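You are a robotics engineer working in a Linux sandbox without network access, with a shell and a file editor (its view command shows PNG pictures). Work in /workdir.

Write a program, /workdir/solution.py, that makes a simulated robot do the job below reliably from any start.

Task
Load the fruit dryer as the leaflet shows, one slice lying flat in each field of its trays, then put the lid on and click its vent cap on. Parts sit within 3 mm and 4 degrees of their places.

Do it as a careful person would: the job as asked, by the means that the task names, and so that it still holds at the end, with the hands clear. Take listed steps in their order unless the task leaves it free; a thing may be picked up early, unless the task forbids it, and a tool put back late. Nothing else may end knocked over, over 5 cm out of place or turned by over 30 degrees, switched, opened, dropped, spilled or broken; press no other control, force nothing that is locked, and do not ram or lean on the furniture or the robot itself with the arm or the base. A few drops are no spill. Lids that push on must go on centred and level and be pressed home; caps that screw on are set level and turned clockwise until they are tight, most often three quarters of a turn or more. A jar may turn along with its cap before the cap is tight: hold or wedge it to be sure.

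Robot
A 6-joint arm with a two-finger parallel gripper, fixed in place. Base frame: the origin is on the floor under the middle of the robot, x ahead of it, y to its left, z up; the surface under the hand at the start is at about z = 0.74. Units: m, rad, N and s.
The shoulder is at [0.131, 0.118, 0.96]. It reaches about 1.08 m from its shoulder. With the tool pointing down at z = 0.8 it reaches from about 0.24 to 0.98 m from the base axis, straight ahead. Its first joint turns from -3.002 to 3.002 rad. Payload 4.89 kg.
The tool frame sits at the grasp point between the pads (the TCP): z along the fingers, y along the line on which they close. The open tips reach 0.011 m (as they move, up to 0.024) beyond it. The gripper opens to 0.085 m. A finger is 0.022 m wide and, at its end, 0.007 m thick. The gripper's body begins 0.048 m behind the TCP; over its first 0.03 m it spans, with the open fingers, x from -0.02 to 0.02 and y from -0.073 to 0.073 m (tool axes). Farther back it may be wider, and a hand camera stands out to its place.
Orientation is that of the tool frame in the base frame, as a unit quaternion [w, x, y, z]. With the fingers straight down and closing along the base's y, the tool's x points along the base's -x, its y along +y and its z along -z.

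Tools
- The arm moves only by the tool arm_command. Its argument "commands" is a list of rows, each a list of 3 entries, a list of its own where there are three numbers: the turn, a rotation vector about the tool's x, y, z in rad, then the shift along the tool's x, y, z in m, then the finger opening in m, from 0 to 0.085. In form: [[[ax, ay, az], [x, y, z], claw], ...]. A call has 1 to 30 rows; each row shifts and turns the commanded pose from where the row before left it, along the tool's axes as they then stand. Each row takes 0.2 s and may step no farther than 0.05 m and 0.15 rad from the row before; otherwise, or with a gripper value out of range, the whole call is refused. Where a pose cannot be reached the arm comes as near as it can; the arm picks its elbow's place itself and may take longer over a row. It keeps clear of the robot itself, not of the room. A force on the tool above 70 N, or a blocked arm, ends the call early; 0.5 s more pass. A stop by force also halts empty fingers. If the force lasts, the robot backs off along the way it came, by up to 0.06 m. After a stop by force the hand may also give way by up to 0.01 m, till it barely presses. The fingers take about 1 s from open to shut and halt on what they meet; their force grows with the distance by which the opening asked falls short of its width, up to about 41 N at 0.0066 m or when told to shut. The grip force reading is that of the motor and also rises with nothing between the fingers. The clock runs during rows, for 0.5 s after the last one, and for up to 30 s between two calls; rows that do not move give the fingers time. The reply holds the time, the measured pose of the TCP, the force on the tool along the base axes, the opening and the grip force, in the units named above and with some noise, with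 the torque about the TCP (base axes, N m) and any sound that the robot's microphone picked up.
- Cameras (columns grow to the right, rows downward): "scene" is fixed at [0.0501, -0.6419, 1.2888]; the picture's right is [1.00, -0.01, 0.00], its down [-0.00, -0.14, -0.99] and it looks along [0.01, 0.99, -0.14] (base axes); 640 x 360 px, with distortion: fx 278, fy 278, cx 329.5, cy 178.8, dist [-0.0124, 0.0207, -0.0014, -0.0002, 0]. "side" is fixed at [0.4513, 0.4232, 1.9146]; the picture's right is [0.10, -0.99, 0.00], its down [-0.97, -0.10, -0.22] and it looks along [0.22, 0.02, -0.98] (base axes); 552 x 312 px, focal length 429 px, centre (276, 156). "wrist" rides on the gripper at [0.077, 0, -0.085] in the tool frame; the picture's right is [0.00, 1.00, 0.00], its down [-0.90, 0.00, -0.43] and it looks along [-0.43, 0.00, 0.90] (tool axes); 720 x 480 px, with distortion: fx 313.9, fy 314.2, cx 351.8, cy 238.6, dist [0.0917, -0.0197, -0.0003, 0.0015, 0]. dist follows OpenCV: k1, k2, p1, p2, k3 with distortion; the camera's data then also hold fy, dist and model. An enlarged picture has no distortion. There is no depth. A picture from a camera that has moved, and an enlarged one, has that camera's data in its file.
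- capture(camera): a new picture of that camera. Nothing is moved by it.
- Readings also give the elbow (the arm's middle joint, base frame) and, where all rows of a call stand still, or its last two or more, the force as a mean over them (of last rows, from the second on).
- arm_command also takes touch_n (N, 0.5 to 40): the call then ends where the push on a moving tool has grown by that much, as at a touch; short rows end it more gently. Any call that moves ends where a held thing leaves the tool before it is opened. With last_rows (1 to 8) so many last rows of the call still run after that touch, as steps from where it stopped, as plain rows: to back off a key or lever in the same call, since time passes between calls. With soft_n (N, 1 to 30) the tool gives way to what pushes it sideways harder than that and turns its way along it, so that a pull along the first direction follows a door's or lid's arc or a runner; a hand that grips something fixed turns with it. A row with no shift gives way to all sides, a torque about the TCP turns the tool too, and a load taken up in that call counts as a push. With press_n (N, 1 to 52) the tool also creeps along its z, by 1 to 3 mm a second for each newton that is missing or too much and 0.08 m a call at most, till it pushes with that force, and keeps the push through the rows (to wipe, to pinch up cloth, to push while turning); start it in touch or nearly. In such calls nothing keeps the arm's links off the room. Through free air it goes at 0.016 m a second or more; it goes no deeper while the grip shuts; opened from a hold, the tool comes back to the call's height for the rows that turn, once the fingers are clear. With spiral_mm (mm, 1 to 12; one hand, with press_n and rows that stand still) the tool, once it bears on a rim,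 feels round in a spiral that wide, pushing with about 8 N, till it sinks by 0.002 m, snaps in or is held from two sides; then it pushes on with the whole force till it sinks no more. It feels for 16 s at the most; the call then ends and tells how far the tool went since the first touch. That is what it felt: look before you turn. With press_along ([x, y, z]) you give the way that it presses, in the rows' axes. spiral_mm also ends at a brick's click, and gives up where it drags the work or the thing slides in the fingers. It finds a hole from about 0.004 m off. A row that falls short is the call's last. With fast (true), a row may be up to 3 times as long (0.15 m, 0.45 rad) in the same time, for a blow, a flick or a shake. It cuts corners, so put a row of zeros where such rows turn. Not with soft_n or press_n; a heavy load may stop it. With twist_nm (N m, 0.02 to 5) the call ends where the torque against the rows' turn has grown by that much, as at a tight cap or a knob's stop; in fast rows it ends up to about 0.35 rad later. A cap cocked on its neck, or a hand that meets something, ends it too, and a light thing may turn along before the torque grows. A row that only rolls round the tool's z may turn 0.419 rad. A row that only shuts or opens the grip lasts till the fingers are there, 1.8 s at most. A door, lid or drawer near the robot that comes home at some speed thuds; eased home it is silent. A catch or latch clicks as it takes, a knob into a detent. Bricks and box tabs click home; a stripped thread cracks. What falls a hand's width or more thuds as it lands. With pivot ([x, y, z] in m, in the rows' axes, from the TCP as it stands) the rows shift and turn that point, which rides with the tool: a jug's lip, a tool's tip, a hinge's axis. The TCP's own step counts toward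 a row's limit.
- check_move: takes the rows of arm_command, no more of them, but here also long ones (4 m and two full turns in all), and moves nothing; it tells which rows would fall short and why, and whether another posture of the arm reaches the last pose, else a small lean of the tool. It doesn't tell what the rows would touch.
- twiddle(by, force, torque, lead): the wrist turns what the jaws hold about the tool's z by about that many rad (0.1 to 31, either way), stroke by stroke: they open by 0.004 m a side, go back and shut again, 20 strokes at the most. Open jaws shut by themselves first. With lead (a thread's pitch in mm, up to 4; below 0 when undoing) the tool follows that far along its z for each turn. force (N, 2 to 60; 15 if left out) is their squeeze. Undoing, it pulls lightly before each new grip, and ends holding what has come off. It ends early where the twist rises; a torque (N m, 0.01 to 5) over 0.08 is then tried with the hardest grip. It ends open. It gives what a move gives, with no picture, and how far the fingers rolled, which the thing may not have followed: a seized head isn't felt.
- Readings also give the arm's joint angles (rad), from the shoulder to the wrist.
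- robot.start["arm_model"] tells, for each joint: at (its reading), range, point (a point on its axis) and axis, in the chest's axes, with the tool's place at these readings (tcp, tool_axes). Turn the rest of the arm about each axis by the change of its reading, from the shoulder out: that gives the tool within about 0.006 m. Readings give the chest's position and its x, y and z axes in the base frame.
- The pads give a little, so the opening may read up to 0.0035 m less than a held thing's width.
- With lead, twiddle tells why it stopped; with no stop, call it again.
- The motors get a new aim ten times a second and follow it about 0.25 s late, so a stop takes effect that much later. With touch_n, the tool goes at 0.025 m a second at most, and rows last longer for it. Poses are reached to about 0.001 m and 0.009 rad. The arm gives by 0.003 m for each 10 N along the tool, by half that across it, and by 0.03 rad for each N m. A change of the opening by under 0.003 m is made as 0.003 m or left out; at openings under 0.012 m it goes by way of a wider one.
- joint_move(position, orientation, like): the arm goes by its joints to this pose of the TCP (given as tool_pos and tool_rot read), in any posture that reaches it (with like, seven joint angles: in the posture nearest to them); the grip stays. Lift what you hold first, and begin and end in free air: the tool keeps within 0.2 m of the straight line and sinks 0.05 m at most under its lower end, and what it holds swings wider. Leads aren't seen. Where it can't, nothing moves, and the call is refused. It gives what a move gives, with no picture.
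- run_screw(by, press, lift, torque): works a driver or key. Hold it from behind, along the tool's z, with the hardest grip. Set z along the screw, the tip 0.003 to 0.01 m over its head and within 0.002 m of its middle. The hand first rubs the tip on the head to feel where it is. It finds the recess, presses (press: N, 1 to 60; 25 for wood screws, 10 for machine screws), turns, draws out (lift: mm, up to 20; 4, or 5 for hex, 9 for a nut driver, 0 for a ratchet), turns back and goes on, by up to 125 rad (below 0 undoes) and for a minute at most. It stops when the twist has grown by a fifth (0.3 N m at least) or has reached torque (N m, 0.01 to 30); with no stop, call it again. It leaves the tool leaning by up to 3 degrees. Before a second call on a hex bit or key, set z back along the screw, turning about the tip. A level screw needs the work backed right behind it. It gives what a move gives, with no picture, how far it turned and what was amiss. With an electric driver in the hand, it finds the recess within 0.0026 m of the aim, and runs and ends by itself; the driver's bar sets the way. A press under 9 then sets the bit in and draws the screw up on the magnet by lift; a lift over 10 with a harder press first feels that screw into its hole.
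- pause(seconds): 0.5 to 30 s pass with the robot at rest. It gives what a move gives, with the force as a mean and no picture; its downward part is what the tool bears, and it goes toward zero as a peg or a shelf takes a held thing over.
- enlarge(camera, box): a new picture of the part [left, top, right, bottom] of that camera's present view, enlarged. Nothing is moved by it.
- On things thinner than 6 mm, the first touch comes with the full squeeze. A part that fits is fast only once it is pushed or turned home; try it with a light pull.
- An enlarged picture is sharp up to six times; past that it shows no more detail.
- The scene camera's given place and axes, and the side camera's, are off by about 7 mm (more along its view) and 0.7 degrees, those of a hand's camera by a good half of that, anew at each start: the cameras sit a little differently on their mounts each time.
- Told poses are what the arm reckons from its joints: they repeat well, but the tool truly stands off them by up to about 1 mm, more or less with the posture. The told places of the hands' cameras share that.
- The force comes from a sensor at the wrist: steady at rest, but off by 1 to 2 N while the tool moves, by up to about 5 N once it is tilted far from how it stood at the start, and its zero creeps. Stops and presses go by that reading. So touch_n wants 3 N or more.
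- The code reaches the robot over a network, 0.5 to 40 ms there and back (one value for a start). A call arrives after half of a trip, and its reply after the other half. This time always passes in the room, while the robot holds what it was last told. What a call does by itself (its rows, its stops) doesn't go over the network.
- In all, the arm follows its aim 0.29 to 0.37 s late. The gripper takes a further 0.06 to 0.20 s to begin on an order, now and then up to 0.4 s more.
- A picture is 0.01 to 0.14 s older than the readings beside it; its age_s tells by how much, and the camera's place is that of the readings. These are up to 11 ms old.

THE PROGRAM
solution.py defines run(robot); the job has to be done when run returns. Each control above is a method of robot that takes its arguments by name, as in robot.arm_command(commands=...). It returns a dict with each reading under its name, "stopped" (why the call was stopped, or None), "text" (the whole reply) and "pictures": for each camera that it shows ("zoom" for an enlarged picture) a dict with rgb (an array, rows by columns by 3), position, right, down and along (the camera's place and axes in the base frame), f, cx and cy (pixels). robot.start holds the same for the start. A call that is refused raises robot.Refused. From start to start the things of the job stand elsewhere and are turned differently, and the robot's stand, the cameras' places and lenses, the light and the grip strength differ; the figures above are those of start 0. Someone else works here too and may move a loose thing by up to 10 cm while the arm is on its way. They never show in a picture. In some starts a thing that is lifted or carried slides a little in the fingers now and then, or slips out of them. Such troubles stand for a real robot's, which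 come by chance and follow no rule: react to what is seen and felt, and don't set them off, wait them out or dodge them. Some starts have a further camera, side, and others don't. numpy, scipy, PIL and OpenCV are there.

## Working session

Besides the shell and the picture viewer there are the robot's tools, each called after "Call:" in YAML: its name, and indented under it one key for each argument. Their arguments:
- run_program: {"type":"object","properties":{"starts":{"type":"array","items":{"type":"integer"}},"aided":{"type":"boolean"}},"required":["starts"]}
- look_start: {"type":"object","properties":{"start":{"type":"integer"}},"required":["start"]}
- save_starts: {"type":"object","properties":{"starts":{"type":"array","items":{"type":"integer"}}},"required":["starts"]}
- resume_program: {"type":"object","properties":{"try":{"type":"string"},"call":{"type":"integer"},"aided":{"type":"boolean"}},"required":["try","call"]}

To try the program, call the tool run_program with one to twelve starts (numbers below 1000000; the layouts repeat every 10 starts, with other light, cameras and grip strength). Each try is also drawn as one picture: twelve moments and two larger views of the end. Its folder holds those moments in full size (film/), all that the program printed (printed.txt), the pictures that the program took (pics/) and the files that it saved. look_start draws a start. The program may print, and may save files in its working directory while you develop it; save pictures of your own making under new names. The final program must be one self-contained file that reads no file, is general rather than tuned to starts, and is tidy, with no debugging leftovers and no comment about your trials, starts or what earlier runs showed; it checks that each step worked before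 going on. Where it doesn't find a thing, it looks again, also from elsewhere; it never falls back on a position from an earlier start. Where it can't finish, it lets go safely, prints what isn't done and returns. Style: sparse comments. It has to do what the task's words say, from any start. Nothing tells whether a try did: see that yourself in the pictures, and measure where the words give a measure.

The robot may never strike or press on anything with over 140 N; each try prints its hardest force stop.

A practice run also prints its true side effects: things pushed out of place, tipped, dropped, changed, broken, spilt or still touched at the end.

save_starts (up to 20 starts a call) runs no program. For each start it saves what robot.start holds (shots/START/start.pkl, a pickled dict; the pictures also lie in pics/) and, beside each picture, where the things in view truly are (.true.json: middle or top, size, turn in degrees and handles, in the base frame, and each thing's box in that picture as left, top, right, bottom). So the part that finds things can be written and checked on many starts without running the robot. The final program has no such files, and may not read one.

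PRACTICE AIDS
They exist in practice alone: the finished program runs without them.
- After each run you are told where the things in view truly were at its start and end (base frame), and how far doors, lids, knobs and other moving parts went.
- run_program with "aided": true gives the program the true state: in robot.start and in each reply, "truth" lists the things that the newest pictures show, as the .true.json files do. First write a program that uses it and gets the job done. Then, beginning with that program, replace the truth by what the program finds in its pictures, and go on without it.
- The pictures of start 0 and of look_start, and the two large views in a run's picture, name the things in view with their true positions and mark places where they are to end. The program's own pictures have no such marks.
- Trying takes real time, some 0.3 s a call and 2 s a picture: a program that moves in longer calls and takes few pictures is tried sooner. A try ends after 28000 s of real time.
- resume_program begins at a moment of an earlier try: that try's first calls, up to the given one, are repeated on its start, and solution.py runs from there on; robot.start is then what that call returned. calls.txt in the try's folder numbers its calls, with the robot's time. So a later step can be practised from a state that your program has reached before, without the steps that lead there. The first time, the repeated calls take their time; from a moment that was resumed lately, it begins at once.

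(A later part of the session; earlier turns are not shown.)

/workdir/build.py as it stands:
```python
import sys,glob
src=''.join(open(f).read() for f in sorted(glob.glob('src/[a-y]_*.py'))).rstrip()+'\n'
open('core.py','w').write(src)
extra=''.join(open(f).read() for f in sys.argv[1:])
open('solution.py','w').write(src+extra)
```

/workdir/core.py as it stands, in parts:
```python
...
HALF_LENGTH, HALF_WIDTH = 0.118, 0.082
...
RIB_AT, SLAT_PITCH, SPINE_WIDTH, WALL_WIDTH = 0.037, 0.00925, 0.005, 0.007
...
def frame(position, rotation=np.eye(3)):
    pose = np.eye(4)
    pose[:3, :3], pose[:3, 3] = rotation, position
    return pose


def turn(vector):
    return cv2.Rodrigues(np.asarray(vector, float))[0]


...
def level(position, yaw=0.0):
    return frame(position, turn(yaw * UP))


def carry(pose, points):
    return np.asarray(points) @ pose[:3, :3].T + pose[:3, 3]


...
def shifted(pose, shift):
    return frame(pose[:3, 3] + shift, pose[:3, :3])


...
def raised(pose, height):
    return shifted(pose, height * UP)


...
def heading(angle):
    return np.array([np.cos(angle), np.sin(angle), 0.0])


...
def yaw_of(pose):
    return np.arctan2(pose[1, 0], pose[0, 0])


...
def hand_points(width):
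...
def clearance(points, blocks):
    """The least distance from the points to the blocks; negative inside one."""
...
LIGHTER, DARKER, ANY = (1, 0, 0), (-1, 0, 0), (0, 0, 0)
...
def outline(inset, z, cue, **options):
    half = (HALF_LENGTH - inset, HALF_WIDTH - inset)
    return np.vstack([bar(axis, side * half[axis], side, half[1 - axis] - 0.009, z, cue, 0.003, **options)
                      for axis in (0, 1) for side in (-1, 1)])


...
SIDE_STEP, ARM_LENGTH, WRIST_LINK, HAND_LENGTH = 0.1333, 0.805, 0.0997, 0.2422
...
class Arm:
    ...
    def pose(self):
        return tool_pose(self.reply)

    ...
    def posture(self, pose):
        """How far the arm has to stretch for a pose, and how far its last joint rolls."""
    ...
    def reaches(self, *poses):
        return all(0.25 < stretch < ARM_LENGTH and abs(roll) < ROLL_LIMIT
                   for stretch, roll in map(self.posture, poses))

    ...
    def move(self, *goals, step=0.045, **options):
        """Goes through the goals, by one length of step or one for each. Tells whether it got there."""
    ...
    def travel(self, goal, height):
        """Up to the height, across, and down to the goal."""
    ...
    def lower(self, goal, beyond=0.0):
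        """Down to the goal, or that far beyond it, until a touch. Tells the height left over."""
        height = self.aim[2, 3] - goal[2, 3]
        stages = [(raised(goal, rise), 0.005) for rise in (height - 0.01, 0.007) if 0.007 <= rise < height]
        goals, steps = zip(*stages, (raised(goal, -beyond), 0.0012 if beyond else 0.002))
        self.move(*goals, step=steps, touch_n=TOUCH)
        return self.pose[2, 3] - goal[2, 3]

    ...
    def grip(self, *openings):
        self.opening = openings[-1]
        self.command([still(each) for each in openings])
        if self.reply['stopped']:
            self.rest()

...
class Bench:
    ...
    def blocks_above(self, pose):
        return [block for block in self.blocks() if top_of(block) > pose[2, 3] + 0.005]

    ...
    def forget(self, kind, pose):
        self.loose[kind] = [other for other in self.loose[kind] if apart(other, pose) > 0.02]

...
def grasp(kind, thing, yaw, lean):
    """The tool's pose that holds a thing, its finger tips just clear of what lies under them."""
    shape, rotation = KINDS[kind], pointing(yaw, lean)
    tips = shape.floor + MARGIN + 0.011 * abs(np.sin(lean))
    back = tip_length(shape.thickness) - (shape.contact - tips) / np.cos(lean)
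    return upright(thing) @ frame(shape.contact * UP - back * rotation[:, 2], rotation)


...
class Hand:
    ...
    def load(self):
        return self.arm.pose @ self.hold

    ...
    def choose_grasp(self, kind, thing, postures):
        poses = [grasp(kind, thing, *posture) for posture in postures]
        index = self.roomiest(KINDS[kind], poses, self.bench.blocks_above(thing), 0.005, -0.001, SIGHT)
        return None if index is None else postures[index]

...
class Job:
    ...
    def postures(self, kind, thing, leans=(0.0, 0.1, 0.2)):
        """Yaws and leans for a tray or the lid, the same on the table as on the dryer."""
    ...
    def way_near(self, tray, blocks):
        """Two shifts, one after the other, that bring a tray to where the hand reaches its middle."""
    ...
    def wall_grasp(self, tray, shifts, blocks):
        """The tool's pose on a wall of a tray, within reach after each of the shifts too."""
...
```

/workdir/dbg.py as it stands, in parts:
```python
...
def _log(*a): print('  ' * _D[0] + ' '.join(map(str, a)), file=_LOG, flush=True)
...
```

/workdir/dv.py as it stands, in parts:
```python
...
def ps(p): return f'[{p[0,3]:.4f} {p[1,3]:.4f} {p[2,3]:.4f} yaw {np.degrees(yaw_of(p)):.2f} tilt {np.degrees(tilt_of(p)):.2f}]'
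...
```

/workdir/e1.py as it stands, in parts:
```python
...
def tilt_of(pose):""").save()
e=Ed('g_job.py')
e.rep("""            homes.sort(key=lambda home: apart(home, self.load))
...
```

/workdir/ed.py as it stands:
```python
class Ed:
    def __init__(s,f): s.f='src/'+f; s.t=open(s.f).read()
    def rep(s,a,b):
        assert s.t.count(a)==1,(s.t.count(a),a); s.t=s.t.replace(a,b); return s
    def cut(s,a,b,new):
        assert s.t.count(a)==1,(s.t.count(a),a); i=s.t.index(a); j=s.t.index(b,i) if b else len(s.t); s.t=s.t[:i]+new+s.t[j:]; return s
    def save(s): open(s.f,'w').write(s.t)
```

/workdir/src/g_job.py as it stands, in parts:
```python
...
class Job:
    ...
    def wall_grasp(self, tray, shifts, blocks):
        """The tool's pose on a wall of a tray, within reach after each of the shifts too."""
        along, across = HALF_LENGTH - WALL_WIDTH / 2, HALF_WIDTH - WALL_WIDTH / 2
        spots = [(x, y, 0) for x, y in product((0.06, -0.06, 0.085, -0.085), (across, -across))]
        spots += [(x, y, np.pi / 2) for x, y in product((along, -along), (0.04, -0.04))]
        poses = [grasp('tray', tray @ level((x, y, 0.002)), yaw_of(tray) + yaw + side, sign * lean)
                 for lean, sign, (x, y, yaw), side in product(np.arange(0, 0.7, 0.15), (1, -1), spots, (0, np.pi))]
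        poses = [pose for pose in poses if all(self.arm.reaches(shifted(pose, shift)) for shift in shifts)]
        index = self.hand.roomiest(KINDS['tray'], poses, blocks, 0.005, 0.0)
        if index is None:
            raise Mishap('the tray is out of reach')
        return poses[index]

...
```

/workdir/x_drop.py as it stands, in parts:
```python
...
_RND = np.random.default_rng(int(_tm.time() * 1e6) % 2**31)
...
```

```bash
cd /workdir && cat t43.py | head -40; cat dbg.py; cat x_drop.py; ls shots | head -30; python - <<'E'
import json,glob
for s in range(10):
    f=glob.glob(f'shots/{s}/**/*.true.json',recursive=True)
    th={}
    for x in f:
        d=json.load(open(x))
        d=d if isinstance(d,list) else d.get('things',d)
        for t in d: th[t['name']]=t
    print(s,[(k,[round(v,3) for v in (t.get('middle') or t.get('top'))[:2]],t.get('turn')) for k,t in th.items() if 'slice' not in k and 'pine' not in k and 'kiwi' not in k and 'orange' not in k])
E
```

```text
from dv import *
class R: start={'chest position':np.array([0,0,0.96]),'tool_pos':[0.6,0.4,1],'tool_rot':[0,0,1,0],'width':0.085}
arm=Arm(R)
top=level((0.77,0.44,0.826),np.radians(-92)); B=tray_blocks(top)
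for kind in ('orange','kiwi'):
  sh=KINDS[kind]
  for place in ((-0.074,0.039),(0,0.039),(0.074,-0.039)):
    for off in ((0,0),(-0.005,0.004),(0.005,-0.004)):
      thing=level(carry(top,(place[0]+off[0],place[1]+off[1],FLOOR))); res=[]
      for play in (0.0075,0.005,0.003):
        hand=np.vstack([hand_points(sh.thickness),hand_points(sh.thickness+2*play)]); best=(-9,)
        for yaw,lean,aside,depth in product(TURNS,np.arange(-3,4)*0.2,(0,0.006,-0.006),(0.0025,)):
            p=pinch(kind,thing,yaw,lean,aside,depth)
            if arm.reaches(p,raised(p,0.06)): best=max(best,(round(clearance(carry(p,hand),B[1:])*1e3,1),round(np.degrees(yaw)),round(lean,1),aside))
        res.append(best)
      print(kind,place,off,res)

# ======== debugging wrapper
import pickle as _pk, time as _tm, functools as _ft, traceback as _tb
_LOG = open('log.txt', 'w')
def _ps(p):
    if isinstance(p, Fit): return f'{_ps(p.pose)} sup {p.support:.2f} sp {p.spread*1e3:.2f}'
    if isinstance(p, np.ndarray) and p.shape == (4, 4): return f'[{p[0,3]:.4f} {p[1,3]:.4f} {p[2,3]:.4f} y{np.degrees(yaw_of(p)):.1f} t{np.degrees(tilt_of(p)):.1f}]'
    if isinstance(p, np.ndarray): return str(p.round(4).tolist()) if p.size < 7 else '~'
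    if isinstance(p, (list, tuple)): return '(' + ' '.join(map(_ps, p[:3])) + ')'
    if isinstance(p, (float, np.floating)): return f'{p:.4f}'
    if isinstance(p, View): return f'V{getattr(p, "n", "")}'
    if isinstance(p, (Job, Bench, Arm, Hand, Hunt, Relief, dict, np.random.Generator)) or callable(p) or hasattr(p, '__next__'): return ''
    return str(p)
_D = [0]; _N = dict(pic=0, call=0)
def _log(*a): print('  ' * _D[0] + ' '.join(map(str, a)), file=_LOG, flush=True)
def _wrap(f, enter=True):
    @_ft.wraps(f)
    def g(*a, **k):
        head = f.__name__ + ' ' + ' '.join(map(_ps, a))
        if enter: _log('>', head)
        _D[0] += 1
        try: r = f(*a, **k)
        except Exception as e:
            _D[0] -= 1; _log('!', f.__name__, repr(e)); raise
        _D[0] -= 1
        if r is not None or not enter: _log('<', f.__name__ if enter else head, '=', _ps(r))
        return r
    return g
for _c, _skip in ((Job, ('postures', 'advance', 'field_posture', 'seated', 'nearest_field')), (Hand, ('roomiest', 'route', 'hover', 'carry_over', 'choose_grasp')), (Bench, ('seat', 'blocks', 'blocks_above', 'on_stack', 'capture', 'look', 'go_to_see', 'look_at', 'sweep', 'facing', 'forget', 'field', 'things', 'relief', 'views_round', 'hint', 'note'))):
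    for _n, _f in list(vars(_c).items()):
        if callable(_f) and not _n.startswith('_') and _n not in _skip: setattr(_c, _n, _wrap(_f))
Arm.lower = _wrap(Arm.lower, False)
_fit = fit
def fit(view, model, guess, leeway, reach=0.006):
    r = _fit(view, model, guess, leeway, reach)
    if r.support > 0.35 or _D[0] < 4: _log('fit', _ps(view), len(model), _ps(guess), '->', _ps(r))
    return r
_hinit, _hrun = Hunt.__init__, Hunt.run
def _hi(self, views, kind, things, relief):
    _hinit(self, views, kind, things, relief); self.things = things
def _hr(self, near):
    t = _tm.process_time(); r = _hrun(self, near); ns = [v.n for v in self.views]
    m = np.array([self.marks(r[0][None], i) for i in range(len(ns))])[..., 0]
    _pk.dump(dict(ns=ns, kind=self.kind, things=self.things, blocks=_B[0], near=near, found=r), open(f'h{ns[0]:03d}.pkl', 'wb'))
    c = carry(r[0], UP * {'tray': 0.0165, 'lid': 0.018}.get(self.kind, self.shape.height / 2))
    T = [(np.linalg.norm(x['centre'] - c), x['centre'], x['tilt']) for x in _T[0] if self.kind in x['name']]
    _log('HUNT', self.kind, ns, _ps(r[0]), r[1], 'marks', m.T.round(2).tolist(), 'truth', _ps(min(T)) if T else '', 'cpu', round(_tm.process_time() - t))
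    return r
Hunt.__init__, Hunt.run = _hi, _hr
_B, _T = [None], [[]]
_rinit = Relief.__init__
def _ri(self, table, blocks, margin=0.0):
    _rinit(self, table, blocks, margin); _B[0] = (table, [tuple(b) for b in blocks], margin)
Relief.__init__ = _ri
_vinit = View.__init__
def _vi(self, reply, mount, balance):
    _vinit(self, reply, mount, balance); self.n = reply.get('n')
    _pk.dump((mount, balance), open(f'm{self.n:03d}.pkl', 'wb'))
View.__init__ = _vi
_KNOWN = ('time_s', 'tool_pos', 'tool_rot', 'ft_force', 'moment', 'width', 'gripper_force', 'joint angles', 'elbow', 'chest position', 'chest axes', 'joints allow', 'mean force')
class _Spy:
    def __init__(s, r): s.r = r; s.start = r.start; s.Refused = r.Refused; s.last = r.start; s.truth = {}
    def __getattr__(s, name):
        def call(**k):
            r = getattr(s.r, name)(**k); _N['call'] += 1
            if name == 'capture':
                _N['pic'] += 1; r['n'] = _N['pic']; _T[0] = r.get('truth') or []
                d = {**{k: v for k, v in s.last.items() if k != 'pictures'}, **r}
                p = dict(d['pictures']['wrist']); p['rgb'] = cv2.imencode('.png', p['rgb'])[1]; d['pictures'] = {'wrist': p}
                _pk.dump(d, open(f'p{r["n"]:03d}.pkl', 'wb'))
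                _log(f'#{_N["call"]} PIC {r["n"]}')
            else:
                s.last = r
                extra = [l for l in r['text'].split('\n') if not l.startswith(_KNOWN)]
                _log(f'#{_N["call"]} t{r["time_s"]} n{len(k.get("commands", []))}', r['tool_pos'], 'F', r['ft_force'], 'w', r['width'], r['gripper_force'], *[e[:110] for e in extra])
            return r
        return call
_run = run
def run(robot):
    t = _tm.time()
    try: _run(_Spy(robot))
    except Exception: _log(_tb.format_exc()); print(_tb.format_exc()[-600:])
    print('calls', _N, 'real', round(_tm.time() - t), 'cpu', round(_tm.process_time()))

# ---- practice drops
_P = dict(pineapple=0.2, orange=0.2, kiwi=0.2, tray=0.1, lid=0.1, cap=0.5)
_MAX = dict(pineapple=3, orange=2, kiwi=2, tray=2, lid=2, cap=2)
_LATE = 0.15
_ARM = [None]; _CNT = {}
_RND = np.random.default_rng(int(_tm.time() * 1e6) % 2**31)
_carry_to = Hand.carry_to
def _ct(self, target):
    k = self.held
    if _RND.random() < _P[k] and _CNT.get(k, 0) < _MAX[k]:
        _CNT[k] = _CNT.get(k, 0) + 1; _ARM[0] = (k, self.arm.width)
    return _carry_to(self, target)
Hand.carry_to = _ct
_ga = _Spy.__getattr__
def _ga2(s, name):
    f = _ga(s, name)
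    if name != 'arm_command' or _ARM[0] is None: return f
    def call(commands, **k):
        kind, w = _ARM[0]; _ARM[0] = None; n = len(commands); op = commands[0][2]
        i = int(_RND.uniform(_LATE, 1) * n) - 1
        rows = commands[:i] + [[a, b, w + 0.016] for a, b, _ in commands[i:i + 3]]
        rows = (rows + [[[0, 0, 0], [0, 0, 0], w + 0.016]] * 3)[:min(i + 4, 30)]
        _log('DROP', kind, i, n)
        r = f(commands=rows, **k)
        if not r['stopped']:
            r = f(commands=[[[0, 0, 0], [0, 0, 0], op]])
            r['stopped'] = 'the held thing left the tool'
        return r
    return call
_Spy.__getattr__ = _ga2
0
1
10
11
12
13
14
15
16
17
18
19
2
3
4
5
6
7
8
9Traceback (most recent call last):
  File "<stdin>", line 9, in <module>
TypeError: 'NoneType' object is not subscriptable
```

```bash
cd /workdir && python - <<'E'
import json,glob
for s in range(10):
    f=glob.glob(f'shots/{s}/**/*.true.json',recursive=True)
    th={}
    for x in f:
        d=json.load(open(x))
        d=d if isinstance(d,list) else d.get('things',d)
        for t in d: th[t['name']]=t
    if s==0: print([ (k,{a:b for a,b in t.items() if a!='box'}) for k,t in th.items()][:5]); print(list(th))
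    print(s,[(k,[round(v,3) for v in t['centre'][:2]],t.get('turn')) for k,t in th.items() if 'centre' in t and not any(w in k for w in ('slice','pine','kiwi','orange'))])
E
```

```text
[('fruit dryer base', {'name': 'fruit dryer base', 'centre': [0.765, 0.45, 0.771], 'size': [0.236, 0.173, 0.063], 'yaw': -95.0, 'tilt': 0, 'foot_top_z': [0.74, 0.803]}), ('drying tray', {'name': 'drying tray', 'centre': [0.763, 0.716, 0.756], 'size': [0.236, 0.164, 0.033], 'yaw': -89.0, 'tilt': 0, 'foot_top_z': [0.74, 0.773]}), ('pineapple ring', {'name': 'pineapple ring', 'centre': [0.54, 0.178, 0.757], 'size': [0.058, 0.058, 0.01], 'yaw': -116.0, 'tilt': 0, 'foot_top_z': [0.752, 0.762]}), ('orange slice', {'name': 'orange slice', 'centre': [0.792, 0.175, 0.757], 'size': [0.056, 0.056, 0.01], 'yaw': 43.0, 'tilt': 0, 'foot_top_z': [0.752, 0.762]}), ('kiwi slice', {'name': 'kiwi slice', 'centre': [0.624, 0.177, 0.757], 'size': [0.046, 0.046, 0.01], 'yaw': -116.0, 'tilt': 0, 'foot_top_z': [0.752, 0.762]})]
['fruit dryer base', 'drying tray', 'pineapple ring', 'orange slice', 'kiwi slice', 'dryer lid']
0 [('fruit dryer base', [0.765, 0.45], None), ('drying tray', [0.763, 0.716], None), ('dryer lid', [0.568, 0.44], None)]
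1 [('fruit dryer base', [0.768, 0.44], None), ('drying tray', [0.775, 0.705], None), ('dryer lid', [0.568, 0.44], None)]
2 [('fruit dryer base', [0.765, 0.456], None), ('drying tray', [0.782, 0.718], None), ('dryer lid', [0.568, 0.44], None)]
3 [('fruit dryer base', [0.761, 0.44], None), ('drying tray', [0.778, 0.713], None), ('dryer lid', [0.57, 0.441], None)]
4 [('fruit dryer base', [0.767, 0.432], None), ('drying tray', [0.768, 0.692], None), ('dryer lid', [0.568, 0.445], None)]
5 [('fruit dryer base', [0.769, 0.424], None), ('drying tray', [0.77, 0.707], None), ('dryer lid', [0.575, 0.436], None)]
6 [('fruit dryer base', [0.775, 0.456], None), ('drying tray', [0.774, 0.714], None), ('dryer lid', [0.579, 0.448], None)]
7 [('fruit dryer base', [0.763, 0.455], None), ('drying tray', [0.775, 0.72], None), ('dryer lid', [0.566, 0.454], None)]
8 [('fruit dryer base', [0.761, 0.429], None), ('drying tray', [0.777, 0.7], None), ('dryer lid', [0.56, 0.449], None)]
9 [('fruit dryer base', [0.763, 0.455], None), ('drying tray', [0.767, 0.71], None), ('dryer lid', [0.565, 0.439], None)]
```

```bash
cd /workdir && python - <<'E'
import json,glob
for s in range(10):
    f=glob.glob(f'shots/{s}/**/*.true.json',recursive=True)
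    th=set()
    for x in f:
        d=json.load(open(x))
        d=d if isinstance(d,list) else d.get('things',d)
        for t in d:
            if 'centre' in t and not any(w in t['name'] for w in ('slice','pine','kiwi','orange')): th.add((t['name'][:7],*t['centre'][:2],t['yaw']))
    print(s,sorted(th))
E
grep -h "take cap\|take tray" runs/*026*/*/log.txt 2>/dev/null | grep '^ *>' | head -30; ls runs | tail -3
```

```text
0 [('dryer l', 0.568, 0.44, -90.0), ('drying ', 0.564, 0.706, -89.0), ('drying ', 0.763, 0.716, -89.0), ('fruit d', 0.765, 0.45, -95.0)]
1 [('dryer l', 0.568, 0.44, -90.0), ('drying ', 0.554, 0.72, -89.0), ('drying ', 0.775, 0.705, -99.0), ('fruit d', 0.768, 0.44, -89.0)]
2 [('dryer l', 0.568, 0.44, -90.0), ('drying ', 0.565, 0.708, -95.0), ('drying ', 0.782, 0.718, -87.0), ('fruit d', 0.765, 0.456, -89.0)]
3 [('dryer l', 0.57, 0.441, -89.0), ('drying ', 0.585, 0.72, -91.0), ('drying ', 0.778, 0.713, -84.0), ('fruit d', 0.761, 0.44, -90.0)]
4 [('dryer l', 0.568, 0.445, -91.0), ('drying ', 0.565, 0.716, -90.0), ('drying ', 0.768, 0.692, -92.0), ('fruit d', 0.767, 0.432, -86.0)]
5 [('dryer l', 0.575, 0.436, -86.0), ('drying ', 0.571, 0.698, -91.0), ('drying ', 0.77, 0.707, -92.0), ('fruit d', 0.769, 0.424, -89.0)]
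6 [('dryer l', 0.579, 0.448, -93.0), ('drying ', 0.566, 0.722, -89.0), ('drying ', 0.774, 0.714, -89.0), ('fruit d', 0.775, 0.456, -89.0)]
7 [('dryer l', 0.566, 0.454, -91.0), ('drying ', 0.558, 0.717, -93.0), ('drying ', 0.775, 0.72, -89.0), ('fruit d', 0.763, 0.455, -92.0)]
8 [('dryer l', 0.56, 0.449, -89.0), ('drying ', 0.577, 0.713, -89.0), ('drying ', 0.777, 0.7, -83.0), ('fruit d', 0.761, 0.429, -89.0)]
9 [('dryer l', 0.565, 0.439, -97.0), ('drying ', 0.555, 0.718, -92.0), ('drying ', 0.767, 0.71, -90.0), ('fruit d', 0.763, 0.455, -90.0)]
026_start2
026_start5
026_start8
```

```bash
cd /workdir && grep -h "> take cap" runs/026*/log.txt runs/025*/log.txt | cut -c1-70 | head -20; cat > t44.py <<'E'
from dv import *
import time
class R: start={'chest position':np.array([0,0,0.96]),'tool_pos':[0.6,0.4,1],'tool_rot':[0,0,1,0],'width':0.085}
rnd=np.random.default_rng(1)
res=Counter()
for n in range(90):
    job=Job(R); b=job.bench
    b.base=level((0.767+rnd.uniform(-.008,.008),0.44+rnd.uniform(-.016,.016),0.74),np.radians(-90+rnd.uniform(-5,5))); b.stack=['tray']
    lid=level((0.568,0.444,0.74),np.radians(-90+rnd.uniform(-6,4)))
    cap=level((rnd.uniform(0.55,0.62),rnd.uniform(0.87,0.9),0.74))
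    a=rnd.uniform(0,2*np.pi); d=rnd.uniform(0.03,0.1)
    tray=level(np.array((0.773,0.708,0.74))+rnd.uniform(-.012,.012,3)*(1,1,0)+d*heading(a),np.radians(-90+rnd.uniform(-20,20)))
    b.loose['lid']=[lid]; b.loose['cap']=[cap]
    blocks=b.blocks_above(tray)
    if clearance(carry(tray,outline(0,0,ANY)[:,:3]),blocks)<0.002: continue
    t=time.time()
    poses=[raised(grasp('tray',tray,*p),0.06) for p in job.postures('tray',tray)]
    if any(map(job.arm.reaches,poses)):
        ok=job.hand.choose_grasp('tray',tray,job.postures('tray',tray)); res['direct',ok is not None]+=1
        if ok is None: print('direct fail',ps(tray))
        continue
    try:
        sh=job.way_near(tray,blocks); pose=job.wall_grasp(tray,sh,blocks); res['drawn']+=1
        goal=shifted(tray,sh[-1])
        ok=job.hand.choose_grasp('tray',goal,job.postures('tray',goal))
        if ok is None or n%6==0: print(ps(tray),np.round(sh,2)[:,:2].tolist(),'lean',round(np.degrees(np.arccos(-pose[2,2]))),carry(np.linalg.inv(tray),pose[:3,3]).round(3),ok,round(time.time()-t,1))
    except Mishap as m: res[str(m)]+=1; print('FAIL',m,ps(tray),ps(cap),round(time.time()-t,1))
print(res)
E
python t44.py
```

```text
FAIL the tray is out of reach [0.7930 0.7490 0.7400 yaw -70.77 tilt 0.00] [0.5594 0.8821 0.7400 yaw 0.00 tilt 0.00] 0.5
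[0.8248 0.7036 0.7400 yaw -80.66 tilt 0.00] [[-0.11, 0.01], [-0.23, 0.01]] lean 17 [ 0.066 -0.079  0.04 ] (np.float64(1.7338732326744073), 0.0) 0.7
[0.8016 0.7674 0.7400 yaw -104.63 tilt 0.00] [[-0.1, -0.03], [-0.2, -0.06]] lean 17 [ 0.091 -0.079  0.04 ] (np.float64(1.3153736565825618), 0.0) 0.5
[0.8040 0.7628 0.7400 yaw -82.97 tilt 0.00] [[-0.1, -0.03], [-0.2, -0.06]] lean 17 [ 0.114 -0.046  0.04 ] (np.float64(1.6934427691416707), 0.0) 0.4
[0.8100 0.7444 0.7400 yaw -104.74 tilt 0.00] [[-0.1, -0.02], [-0.21, -0.04]] lean 17 [ 0.066 -0.079  0.04 ] (np.float64(1.3136001050967927), 0.0) 0.5
[0.7419 0.7421 0.7400 yaw -88.46 tilt 0.00] [[-0.06, -0.02], [-0.12, -0.05]] lean 0 [ 0.085 -0.079  0.038] (np.float64(1.5977403382119655), 0.0) 0.3
[0.6870 0.7501 0.7400 yaw -101.96 tilt 0.00] [[-0.04, -0.02], [-0.08, -0.05]] lean 0 [ 0.06  -0.079  0.038] (np.float64(1.3620150294529707), 0.0) 0.2
[0.8140 0.7316 0.7400 yaw -76.93 tilt 0.00] [[-0.1, -0.01], [-0.21, -0.03]] lean 17 [ 0.091 -0.079  0.04 ] (np.float64(1.798898239872856), 0.0) 0.5
FAIL there is no room to draw the tray near [0.8361 0.7182 0.7400 yaw -75.68 tilt 0.00] [0.6133 0.8707 0.7400 yaw 0.00 tilt 0.00] 1.3
FAIL the tray is out of reach [0.8485 0.6918 0.7400 yaw -74.48 tilt 0.00] [0.5544 0.8951 0.7400 yaw 0.00 tilt 0.00] 0.7
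FAIL the tray is out of reach [0.8480 0.7242 0.7400 yaw -70.04 tilt 0.00] [0.6102 0.8792 0.7400 yaw 0.00 tilt 0.00] 0.7
[0.6942 0.7232 0.7400 yaw -83.72 tilt 0.00] [[-0.04, -0.01], [-0.09, -0.02]] lean 0 [ 0.06  -0.079  0.037] (np.float64(1.6803607985002915), 0.0) 0.2
[0.7706 0.7444 0.7400 yaw -85.96 tilt 0.00] [[-0.07, -0.02], [-0.15, -0.05]] lean 9 [ 0.063 -0.079  0.039] (np.float64(1.641326410927945), 0.0) 0.4
FAIL there is no room to draw the tray near [0.7117 0.7703 0.7400 yaw -106.90 tilt 0.00] [0.6026 0.8748 0.7400 yaw 0.00 tilt 0.00] 2.2
Counter({'drawn': 53, 'the tray is out of reach': 3, 'there is no room to draw the tray near': 2})
```

```bash
cd /workdir && for f in runs/*/log.txt; do grep -H -B3 -A40 "the tray is not where it was" $f | grep -E "> (take|draw_near) |HUNT tray|not where" | cut -c1-170 | head -4; done 2>/dev/null | head -50
```

```text
runs/013_start3/log.txt:  ! take Mishap('the tray is not where it was')
runs/013_start3/log.txt:! stack_up Mishap('the tray is not where it was')
runs/013_start3/log.txt-  > draw_near  [0.7780 0.7132 0.7391 y96.0 t0.1]
runs/013_start3/log.txt-  > draw_near  [0.7780 0.7132 0.7391 y96.0 t0.1]
runs/015_start0/log.txt:  ! take Mishap('the tray is not where it was')
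runs/015_start0/log.txt:! stack_up Mishap('the tray is not where it was')
runs/015_start0/log.txt-  > take  tray [0.5327 0.7013 0.7387 y88.3 t0.0] 
runs/015_start6/log.txt:  ! take Mishap('the tray is not where it was')
runs/015_start6/log.txt:! stack_up Mishap('the tray is not where it was')
runs/015_start6/log.txt-  > take  tray [0.5655 0.7224 0.7396 y90.8 t0.0] 
runs/015_start7/log.txt:  ! take Mishap('the tray is not where it was')
runs/015_start7/log.txt:! stack_up Mishap('the tray is not where it was')
runs/015_start7/log.txt-  > take  tray [0.5884 0.7239 0.7403 y86.1 t0.0] 
runs/016_start1/log.txt:  ! take Mishap('the tray is not where it was')
runs/016_start1/log.txt:! stack_up Mishap('the tray is not where it was')
runs/016_start1/log.txt-  > take  tray [0.5834 0.7118 0.7402 y90.6 t0.0] 
```

```bash
cd /workdir && cat > t45.py <<'E'
from dv import *
class R: start={'chest position':np.array([0,0,0.96]),'tool_pos':[0.6,0.4,1],'tool_rot':[0,0,1,0],'width':0.085}
for tp,ty,cp in (((0.793,0.749),-70.8,(0.5594,0.8821)),((0.8485,0.6918),-74.5,(0.5544,0.8951)),((0.848,0.7242),-70,(0.61,0.879)),((0.8361,0.7182),-75.7,(0.6133,0.8707)),((0.7117,0.7703),-106.9,(0.6026,0.8748))):
    job=Job(R); b=job.bench; arm=job.arm
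    b.base=level((0.767,0.445,0.74),np.radians(-90)); b.stack=['tray']
    b.loose['lid']=[level((0.568,0.444,0.74),np.radians(-90))]; b.loose['cap']=[level((*cp,0.74))]
    tray=level((*tp,0.74),np.radians(ty)); blocks=b.blocks_above(tray)
    try: sh=job.way_near(tray,blocks)
    except Mishap as m: print(m); continue
    print(tp,ty,np.round(sh,2).tolist())
    along, across = HALF_LENGTH - WALL_WIDTH / 2, HALF_WIDTH - WALL_WIDTH / 2
    spots = [(x, y, 0) for x, y in product((0.06, -0.06, 0.085, -0.085), (across, -across))]
    spots += [(x, y, np.pi / 2) for x, y in product((along, -along), (0.04, -0.04))]
    hand=np.vstack([hand_points(0.005),hand_points(0.029)])
    for lean,sign,(x,y,yaw),side in product(np.arange(0,0.7,0.15),(1,-1),spots,(0,np.pi)):
        p=grasp('tray', tray @ level((x, y, 0.002)), yaw_of(tray) + yaw + side, sign * lean)
        if arm.posture(p)[0]<ARM_LENGTH:
            print('  ',round(sign*lean,2),x,y,side>0,np.round(arm.posture(p),3),np.round(arm.posture(raised(p,.06)),3),np.round(arm.posture(shifted(p,sh[1])),2),round(clearance(carry(p,hand),blocks),4))
E
python t45.py
```

```text
(0.793, 0.749) -70.8 [[-0.1, -0.02, 0.0], [-0.2, -0.04, 0.0]]
   0.3 0.085 -0.0785 True [ 0.804 -1.369] [ 0.81  -1.369] [ 0.63 -1.27] -0.0026
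   0.3 0.11449999999999999 -0.04 False [0.788 0.244] [0.792 0.244] [0.62 0.35] -0.0013
   -0.3 0.085 -0.0785 False [0.804 1.773] [0.81  1.773] [0.63 1.87] 0.0025
   -0.3 0.11449999999999999 -0.04 True [ 0.788 -2.898] [ 0.792 -2.898] [ 0.62 -2.79] -0.0013
   0.45 0.06 -0.0785 True [ 0.8   -1.372] [ 0.804 -1.372] [ 0.62 -1.27] -0.0142
   0.45 0.085 -0.0785 True [ 0.792 -1.402] [ 0.796 -1.402] [ 0.61 -1.31] -0.0142
   0.45 0.11449999999999999 -0.04 False [0.759 0.241] [0.761 0.241] [0.59 0.35] -0.0032
   -0.45 0.06 -0.0785 False [0.8  1.77] [0.804 1.77 ] [0.62 1.87] -0.0021
   -0.45 0.085 -0.0785 False [0.792 1.74 ] [0.796 1.74 ] [0.61 1.83] -0.0034
   -0.45 0.11449999999999999 -0.04 True [ 0.759 -2.901] [ 0.761 -2.901] [ 0.59 -2.79] -0.0032
   0.6 0.06 -0.0785 True [ 0.788 -1.4  ] [ 0.791 -1.4  ] [ 0.61 -1.3 ] -0.033
   0.6 0.085 -0.0785 True [ 0.781 -1.434] [ 0.785 -1.434] [ 0.6  -1.35] -0.033
   0.6 0.11449999999999999 -0.04 False [0.734 0.231] [0.734 0.231] [0.57 0.34] -0.0036
   -0.6 0.06 -0.0785 False [0.788 1.741] [0.791 1.741] [0.61 1.84] -0.0025
   -0.6 0.085 -0.0785 False [0.781 1.707] [0.785 1.707] [0.6 1.8] -0.0026
   -0.6 0.11449999999999999 -0.04 True [ 0.734 -2.911] [ 0.734 -2.911] [ 0.57 -2.8 ] -0.0036
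there is no room to draw the tray near
(0.848, 0.7242) -70 [[-0.12, -0.01, 0.0], [-0.24, -0.02, 0.0]]
   0.45 0.11449999999999999 -0.04 False [0.785 0.172] [0.787 0.172] [0.6  0.32] -0.0142
   -0.45 0.11449999999999999 -0.04 True [ 0.785 -2.97 ] [ 0.787 -2.97 ] [ 0.6  -2.83] -0.0141
   0.6 0.11449999999999999 -0.04 False [0.76  0.164] [0.759 0.164] [0.57 0.31] -0.0301
   -0.6 0.11449999999999999 -0.04 True [ 0.76  -2.977] [ 0.759 -2.977] [ 0.57 -2.84] -0.0173
(0.8361, 0.7182) -75.7 [[-0.12, -0.0, 0.0], [-0.24, -0.01, 0.0]]
   0.3 0.11449999999999999 -0.04 False [0.796 0.286] [0.8   0.286] [0.62 0.45] -0.012
   -0.3 0.11449999999999999 -0.04 True [ 0.796 -2.855] [ 0.8   -2.855] [ 0.62 -2.69] -0.012
   0.45 0.06 -0.0785 True [ 0.804 -1.324] [ 0.808 -1.324] [ 0.61 -1.17] -0.0142
   0.45 0.085 -0.0785 True [ 0.795 -1.354] [ 0.8   -1.354] [ 0.6 -1.2] -0.0142
   0.45 0.11449999999999999 -0.04 False [0.767 0.282] [0.769 0.282] [0.59 0.45] -0.0156
   -0.45 0.06 -0.0785 False [0.804 1.818] [0.808 1.818] [0.61 1.97] -0.0015
   -0.45 0.085 -0.0785 False [0.795 1.788] [0.8   1.788] [0.6  1.94] -0.0035
   -0.45 0.11449999999999999 -0.04 True [ 0.767 -2.859] [ 0.769 -2.859] [ 0.59 -2.69] -0.0156
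   0.6 0.06 -0.0785 True [ 0.792 -1.348] [ 0.795 -1.348] [ 0.6  -1.19] -0.033
   0.6 0.085 -0.0785 True [ 0.784 -1.381] [ 0.787 -1.381] [ 0.58 -1.23] -0.033
   0.6 0.11449999999999999 -0.04 False [0.743 0.271] [0.742 0.271] [0.57 0.44] -0.0197
   -0.6 0.06 -0.0785 False [0.792 1.794] [0.795 1.794] [0.6  1.95] -0.0035
   -0.6 0.085 -0.0785 False [0.784 1.76 ] [0.787 1.76 ] [0.58 1.91] -0.004
   -0.6 0.11449999999999999 -0.04 True [ 0.743 -2.871] [ 0.742 -2.871] [ 0.57 -2.7 ] -0.0188
(0.7117, 0.7703) -106.9 [[-0.0, -0.06, 0.0], [-0.12, -0.06, 0.0]]
   0.0 0.085 -0.0785 False [0.793 2.628] [0.8   2.628] [0.67 2.68] 0.0825
   0.0 0.085 -0.0785 True [ 0.793 -0.513] [ 0.8   -0.513] [ 0.67 -0.46] 0.0845
   0.0 0.11449999999999999 -0.04 False [0.781 1.003] [0.787 1.003] [0.66 1.05] 0.0465
   0.0 0.11449999999999999 -0.04 True [ 0.781 -2.138] [ 0.787 -2.138] [ 0.66 -2.1 ] 0.0465
   -0.0 0.085 -0.0785 False [0.793 2.628] [0.8   2.628] [0.67 2.68] 0.0825
   -0.0 0.085 -0.0785 True [ 0.793 -0.513] [ 0.8   -0.513] [ 0.67 -0.46] 0.0845
   -0.0 0.11449999999999999 -0.04 False [0.781 1.003] [0.787 1.003] [0.66 1.05] 0.0465
   -0.0 0.11449999999999999 -0.04 True [ 0.781 -2.138] [ 0.787 -2.138] [ 0.66 -2.1 ] 0.0465
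   0.15 0.06 -0.0785 True [ 0.78  -0.516] [ 0.786 -0.516] [ 0.66 -0.47] 0.0695
   0.15 0.085 -0.0785 True [ 0.757 -0.53 ] [ 0.763 -0.53 ] [ 0.64 -0.48] 0.0695
   0.15 0.11449999999999999 0.04 False [0.798 0.959] [0.804 0.959] [0.67 1.  ] 0.023
   0.15 0.11449999999999999 -0.04 False [0.765 1.036] [0.771 1.036] [0.64 1.09] 0.0575
   0.15 0.11449999999999999 -0.04 True [ 0.798 -2.18 ] [ 0.805 -2.18 ] [ 0.67 -2.14] 0.0411
   -0.15 0.06 -0.0785 False [0.78  2.626] [0.786 2.626] [0.66 2.68] 0.0875
   -0.15 0.085 -0.0785 False [0.757 2.611] [0.763 2.611] [0.64 2.66] 0.0811
   -0.15 0.11449999999999999 0.04 True [ 0.798 -2.182] [ 0.804 -2.182] [ 0.67 -2.15] 0.023
   -0.15 0.11449999999999999 -0.04 False [0.798 0.961] [0.805 0.961] [0.67 1.  ] 0.0411
   -0.15 0.11449999999999999 -0.04 True [ 0.765 -2.105] [ 0.771 -2.105] [ 0.64 -2.05] 0.0575
   0.3 0.06 -0.0785 True [ 0.746 -0.524] [ 0.75  -0.524] [ 0.62 -0.48] 0.0528
   0.3 0.085 0.0785 True [ 0.795 -0.685] [ 0.799 -0.685] [ 0.66 -0.67] -0.0024
   0.3 0.085 -0.0785 True [ 0.722 -0.539] [ 0.727 -0.539] [ 0.6  -0.49] 0.0528
   0.3 0.11449999999999999 0.04 False [0.782 0.98 ] [0.786 0.98 ] [0.66 1.02] 0.026
   0.3 0.11449999999999999 -0.04 False [0.751 1.061] [0.757 1.061] [0.63 1.12] 0.0597
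   -0.3 0.06 -0.0785 False [0.746 2.618] [0.75  2.618] [0.62 2.67] 0.0755
   -0.3 0.085 0.0785 False [0.795 2.457] [0.799 2.457] [0.66 2.47] 0.0043
   -0.3 0.085 -0.0785 False [0.722 2.603] [0.727 2.603] [0.6  2.65] 0.0684
   -0.3 0.11449999999999999 0.04 True [ 0.782 -2.162] [ 0.786 -2.162] [ 0.66 -2.12] 0.026
   -0.3 0.11449999999999999 -0.04 True [ 0.751 -2.08 ] [ 0.757 -2.08 ] [ 0.63 -2.02] 0.0597
   0.45 0.06 0.0785 True [ 0.787 -0.665] [ 0.79  -0.665] [ 0.66 -0.65] -0.0065
   0.45 0.06 -0.0785 True [ 0.714 -0.521] [ 0.717 -0.521] [ 0.59 -0.48] 0.0402
   0.45 0.085 0.0785 True [ 0.766 -0.684] [ 0.769 -0.684] [ 0.63 -0.67] -0.0142
   0.45 0.085 -0.0785 True [ 0.691 -0.537] [ 0.694 -0.537] [ 0.57 -0.49] 0.0348
   0.45 0.11449999999999999 0.04 False [0.768 0.99 ] [0.771 0.99 ] [0.65 1.04] 0.0302
   0.45 0.11449999999999999 -0.04 False [0.74  1.077] [0.744 1.077] [0.62 1.15] 0.062
   -0.45 0.06 0.0785 False [0.787 2.477] [0.79  2.477] [0.66 2.49] 0.0117
   -0.45 0.06 -0.0785 False [0.714 2.621] [0.717 2.621] [0.59 2.67] 0.0649
   -0.45 0.085 0.0785 False [0.766 2.458] [0.769 2.458] [0.63 2.47] -0.0014
   -0.45 0.085 -0.0785 False [0.691 2.604] [0.694 2.604] [0.57 2.65] 0.0583
   -0.45 0.11449999999999999 0.04 True [ 0.768 -2.152] [ 0.771 -2.152] [ 0.65 -2.1 ] 0.0302
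   -0.45 0.11449999999999999 -0.04 True [ 0.74  -2.064] [ 0.744 -2.064] [ 0.62 -1.99] 0.062
   0.6 0.06 0.0785 True [ 0.763 -0.649] [ 0.763 -0.649] [ 0.63 -0.64] -0.0179
   0.6 0.06 -0.0785 True [ 0.688 -0.506] [ 0.688 -0.506] [ 0.56 -0.47] 0.0311
   0.6 -0.06 -0.0785 True [ 0.801 -0.438] [ 0.801 -0.438] [ 0.68 -0.39] 0.0111
   0.6 0.085 0.0785 True [ 0.742 -0.669] [ 0.742 -0.669] [ 0.61 -0.66] -0.033
   0.6 0.085 -0.0785 True [ 0.665 -0.523] [ 0.665 -0.523] [ 0.54 -0.48] 0.016
   0.6 0.11449999999999999 0.04 False [0.757 0.988] [0.759 0.988] [0.64 1.05] 0.0378
   0.6 0.11449999999999999 -0.04 False [0.732 1.083] [0.734 1.083] [0.62 1.17] 0.0644
   -0.6 0.06 0.0785 False [0.763 2.492] [0.763 2.492] [0.63 2.5 ] -0.0007
   -0.6 0.06 -0.0785 False [0.688 2.635] [0.688 2.635] [0.56 2.68] 0.0568
   -0.6 -0.06 -0.0785 False [0.801 2.704] [0.801 2.704] [0.68 2.75] 0.0111
   -0.6 0.085 0.0785 False [0.742 2.473] [0.742 2.473] [0.61 2.48] -0.003
   -0.6 0.085 -0.0785 False [0.665 2.618] [0.665 2.618] [0.54 2.66] 0.0465
   -0.6 0.11449999999999999 0.04 True [ 0.757 -2.154] [ 0.759 -2.154] [ 0.64 -2.09] 0.0378
   -0.6 0.11449999999999999 -0.04 True [ 0.732 -2.059] [ 0.734 -2.059] [ 0.62 -1.98] 0.0644
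```

```bash
cd /workdir && for f in runs/*/log.txt; do if grep -q "the tray is not where it was" $f; then echo $f; grep -E "> (take|draw_near) +(tray|\[)|HUNT tray|tray is not where" $f | grep -v "stack_up" | cut -c1-110 | head -6; fi; done 2>/dev/null | head -90
```

```text
runs/013_start3/log.txt
  > take  tray [0.5844 0.7209 0.7392 y89.1 t0.0] 
  > take  tray [0.9428 0.0695 0.7392 y-0.5 t0.2] 
  ! take Mishap('the tray is not where it was')
  > draw_near  [0.7780 0.7132 0.7391 y96.0 t0.1]
  > draw_near  [0.7780 0.7132 0.7391 y96.0 t0.1]
  > draw_near  [0.7780 0.7132 0.7391 y96.0 t0.1]
runs/015_start0/log.txt
  > take  tray [0.5637 0.7067 0.7387 y91.3 t0.0] 
  > take  tray [0.5637 0.7067 0.7387 y91.3 t0.0] 
  ! take Mishap('the tray is not where it was')
  > take  tray [0.5327 0.7013 0.7387 y88.3 t0.0] 
  > draw_near  [0.7635 0.7160 0.7387 y91.0 t0.0]
  > take  tray [0.6029 0.7060 0.7385 y91.1 t0.1] 
runs/015_start6/log.txt
  > take  tray [0.5657 0.7227 0.7398 y90.8 t0.0] 
  ! take Mishap('the tray is not where it was')
  > take  tray [0.5655 0.7224 0.7396 y90.8 t0.0] 
runs/015_start7/log.txt
  > take  tray [0.5575 0.7162 0.7403 y86.7 t0.0] 
  > take  tray [0.5575 0.7162 0.7403 y86.7 t0.0] 
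  ! take Mishap('the tray is not where it was')
  > take  tray [0.5884 0.7239 0.7403 y86.1 t0.0] 
  > draw_near  [0.7745 0.7189 0.7403 y90.5 t0.0]
  > take  tray [0.5944 0.7090 0.7402 y90.5 t0.1] 
runs/016_start1/log.txt
  > take  tray [0.5544 0.7201 0.7402 y90.8 t0.0] 
  > take  tray [0.5544 0.7201 0.7402 y90.8 t0.0] 
  ! take Mishap('the tray is not where it was')
  > take  tray [0.5834 0.7118 0.7402 y90.6 t0.0] 
  > draw_near  [0.7748 0.7053 0.7401 y80.8 t0.2]
  > take  tray [0.6153 0.6950 0.7400 y80.8 t0.2] 
```

```bash
cd /workdir && sed -i 's/rnd.uniform(-20,20)/rnd.uniform(-10,10)/; s/range(90)/range(220)/; s/if ok is None or n%6==0/if ok is None/' t44.py && python t44.py; grep -E "> (take|draw_near) +(tray|\[)|HUNT tray|tray is not where|DROP tray" runs/026_start15/log.txt | cut -c1-130 | head
```

```text
FAIL the tray is out of reach [0.8480 0.7242 0.7400 yaw -80.02 tilt 0.00] [0.6102 0.8792 0.7400 yaw 0.00 tilt 0.00] 0.6
FAIL the tray is out of reach [0.8638 0.6992 0.7400 yaw -85.42 tilt 0.00] [0.5616 0.8975 0.7400 yaw 0.00 tilt 0.00] 0.7
FAIL the tray is out of reach [0.8513 0.7306 0.7400 yaw -88.34 tilt 0.00] [0.5635 0.8731 0.7400 yaw 0.00 tilt 0.00] 0.6
Counter({'drawn': 138, 'the tray is out of reach': 3, ('direct', True): 1})
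  > take  tray [0.5705 0.6992 0.7408 y89.2 t0.0] ((1.5572 0.0000) (4.6988 0.0000) (1.5572 0.1000))
  > draw_near  [0.7693 0.7083 0.7408 y87.6 t0.0]
  > draw_near  [0.7416 0.8011 0.7410 y85.8 t0.1]
  > draw_near  [0.7415 0.8013 0.7409 y85.9 t0.0]
  > draw_near  [0.7414 0.8013 0.7409 y85.9 t0.0]
  > draw_near  [0.7413 0.8013 0.7409 y85.9 t0.1]
  > draw_near  [0.7417 0.8013 0.7410 y85.9 t0.1]
  > draw_near  [0.7413 0.8008 0.7409 y85.8 t0.0]
  > draw_near  [0.7416 0.8012 0.7410 y85.9 t0.0]
  > draw_near  [0.7415 0.8015 0.7409 y85.9 t0.0]
```

```bash
cd /workdir && python - <<'E'
from ed import Ed
Ed('g_job.py').rep("""        poses = [pose for pose in poses if all(self.arm.reaches(shifted(pose, shift)) for shift in shifts)]
""","""        poses = [pose @ frame((0, 0, 0), turn((cant, 0, 0))) for cant in (0, 0.12, -0.12) for pose in poses]
        poses = [pose for pose in poses if all(self.arm.reaches(shifted(pose, shift)) for shift in shifts)]
""").save()
E
python build.py dbg.py x_drop.py; sed -i "s/if ok is None:/if ok is None or abs(pose[2,1])>0.05:/" t44.py; python t44.py
```

```text
[0.8361 0.7182 0.7400 yaw -82.84 tilt 0.00] [[-0.23, -0.0], [-0.23, -0.02]] lean 18 [ 0.066 -0.079  0.04 ] (np.float64(1.6957656759733861), 0.0) 0.7
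[0.8485 0.6918 0.7400 yaw -82.24 tilt 0.00] [[-0.12, 0.01], [-0.24, 0.01]] lean 11 [ 0.063 -0.078  0.039] (np.float64(1.7062334207658536), 0.0) 0.7
[0.8480 0.7242 0.7400 yaw -80.02 tilt 0.00] [[-0.12, -0.01], [-0.24, -0.02]] lean 18 [ 0.091 -0.078  0.04 ] (np.float64(1.7449381854542256), 0.0) 0.7
[0.8768 0.7132 0.7400 yaw -93.89 tilt 0.00] [[-0.13, -0.0], [-0.27, -0.01]] lean 35 [ 0.114 -0.053  0.04 ] (np.float64(1.5028374621126939), 0.0) 0.8
[0.8526 0.6973 0.7400 yaw -87.93 tilt 0.00] [[-0.12, 0.0], [-0.24, 0.0]] lean 11 [ 0.088 -0.079  0.039] (np.float64(1.6069339387739963), 0.0) 0.8
[0.8638 0.6992 0.7400 yaw -85.42 tilt 0.00] [[-0.12, 0.0], [-0.25, 0.0]] lean 11 [ 0.088 -0.079  0.039] (np.float64(1.6507389046512047), 0.0) 0.8
[0.8513 0.7306 0.7400 yaw -88.34 tilt 0.00] [[-0.11, -0.02], [-0.23, -0.04]] lean 18 [ 0.066 -0.079  0.04 ] (np.float64(1.599691113485965), 0.0) 0.6
[0.8600 0.7038 0.7400 yaw -98.28 tilt 0.00] [[-0.13, 0.01], [-0.27, 0.01]] lean 11 [ 0.088 -0.079  0.039] (np.float64(1.4262220705519644), 0.0) 1.0
[0.8476 0.6972 0.7400 yaw -90.75 tilt 0.00] [[-0.12, 0.0], [-0.24, 0.0]] lean 11 [ 0.063 -0.079  0.039] (np.float64(1.5577336239667325), 0.0) 0.7
[0.8482 0.7282 0.7400 yaw -99.36 tilt 0.00] [[-0.12, -0.01], [-0.24, -0.03]] lean 35 [ 0.114 -0.053  0.04 ] (np.float64(1.407391340552458), 0.0) 0.7
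[0.8153 0.7396 0.7400 yaw -83.85 tilt 0.00] [[-0.1, -0.02], [-0.21, -0.04]] lean 11 [ 0.088 -0.078  0.039] (np.float64(1.6782161271544624), 0.0) 0.6
Counter({'drawn': 141, ('direct', True): 1})
```

```bash
cd /workdir && cat > x_far.py <<'E'

# ---- practice: shove the far tray outward before it is drawn near
_draw_near = Job.draw_near
_FAR = [True]
def _dn(self, tray):
    if _FAR[0]:
        _FAR[0] = False
        arm, bench = self.arm, self.bench
        bench.forget('tray', tray)
        blocks = bench.blocks_above(tray)
        for _ in range(10):
            shift = _RND.uniform(0.07, 0.1) * heading(_RND.uniform(-0.3, 1.2))
            try: pose = self.wall_grasp(tray, [shift], blocks)
            except Mishap: continue
            _log('SHOVE', shift.round(3))
            arm.opening = 0.025
            arm.travel(raised(pose, 0.05), bench.cruise); arm.lower(pose); arm.grip(0.0)
            arm.move(shifted(pose, shift), step=0.015); arm.grip(0.025)
            break
        bench.loose['tray'].append(tray)
    return _draw_near(self, tray)
Job.draw_near = _dn
E
python build.py dbg.py x_drop.py x_far.py && python -c "import solution" && rm -f log.txt
```

```text
(no output)
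```

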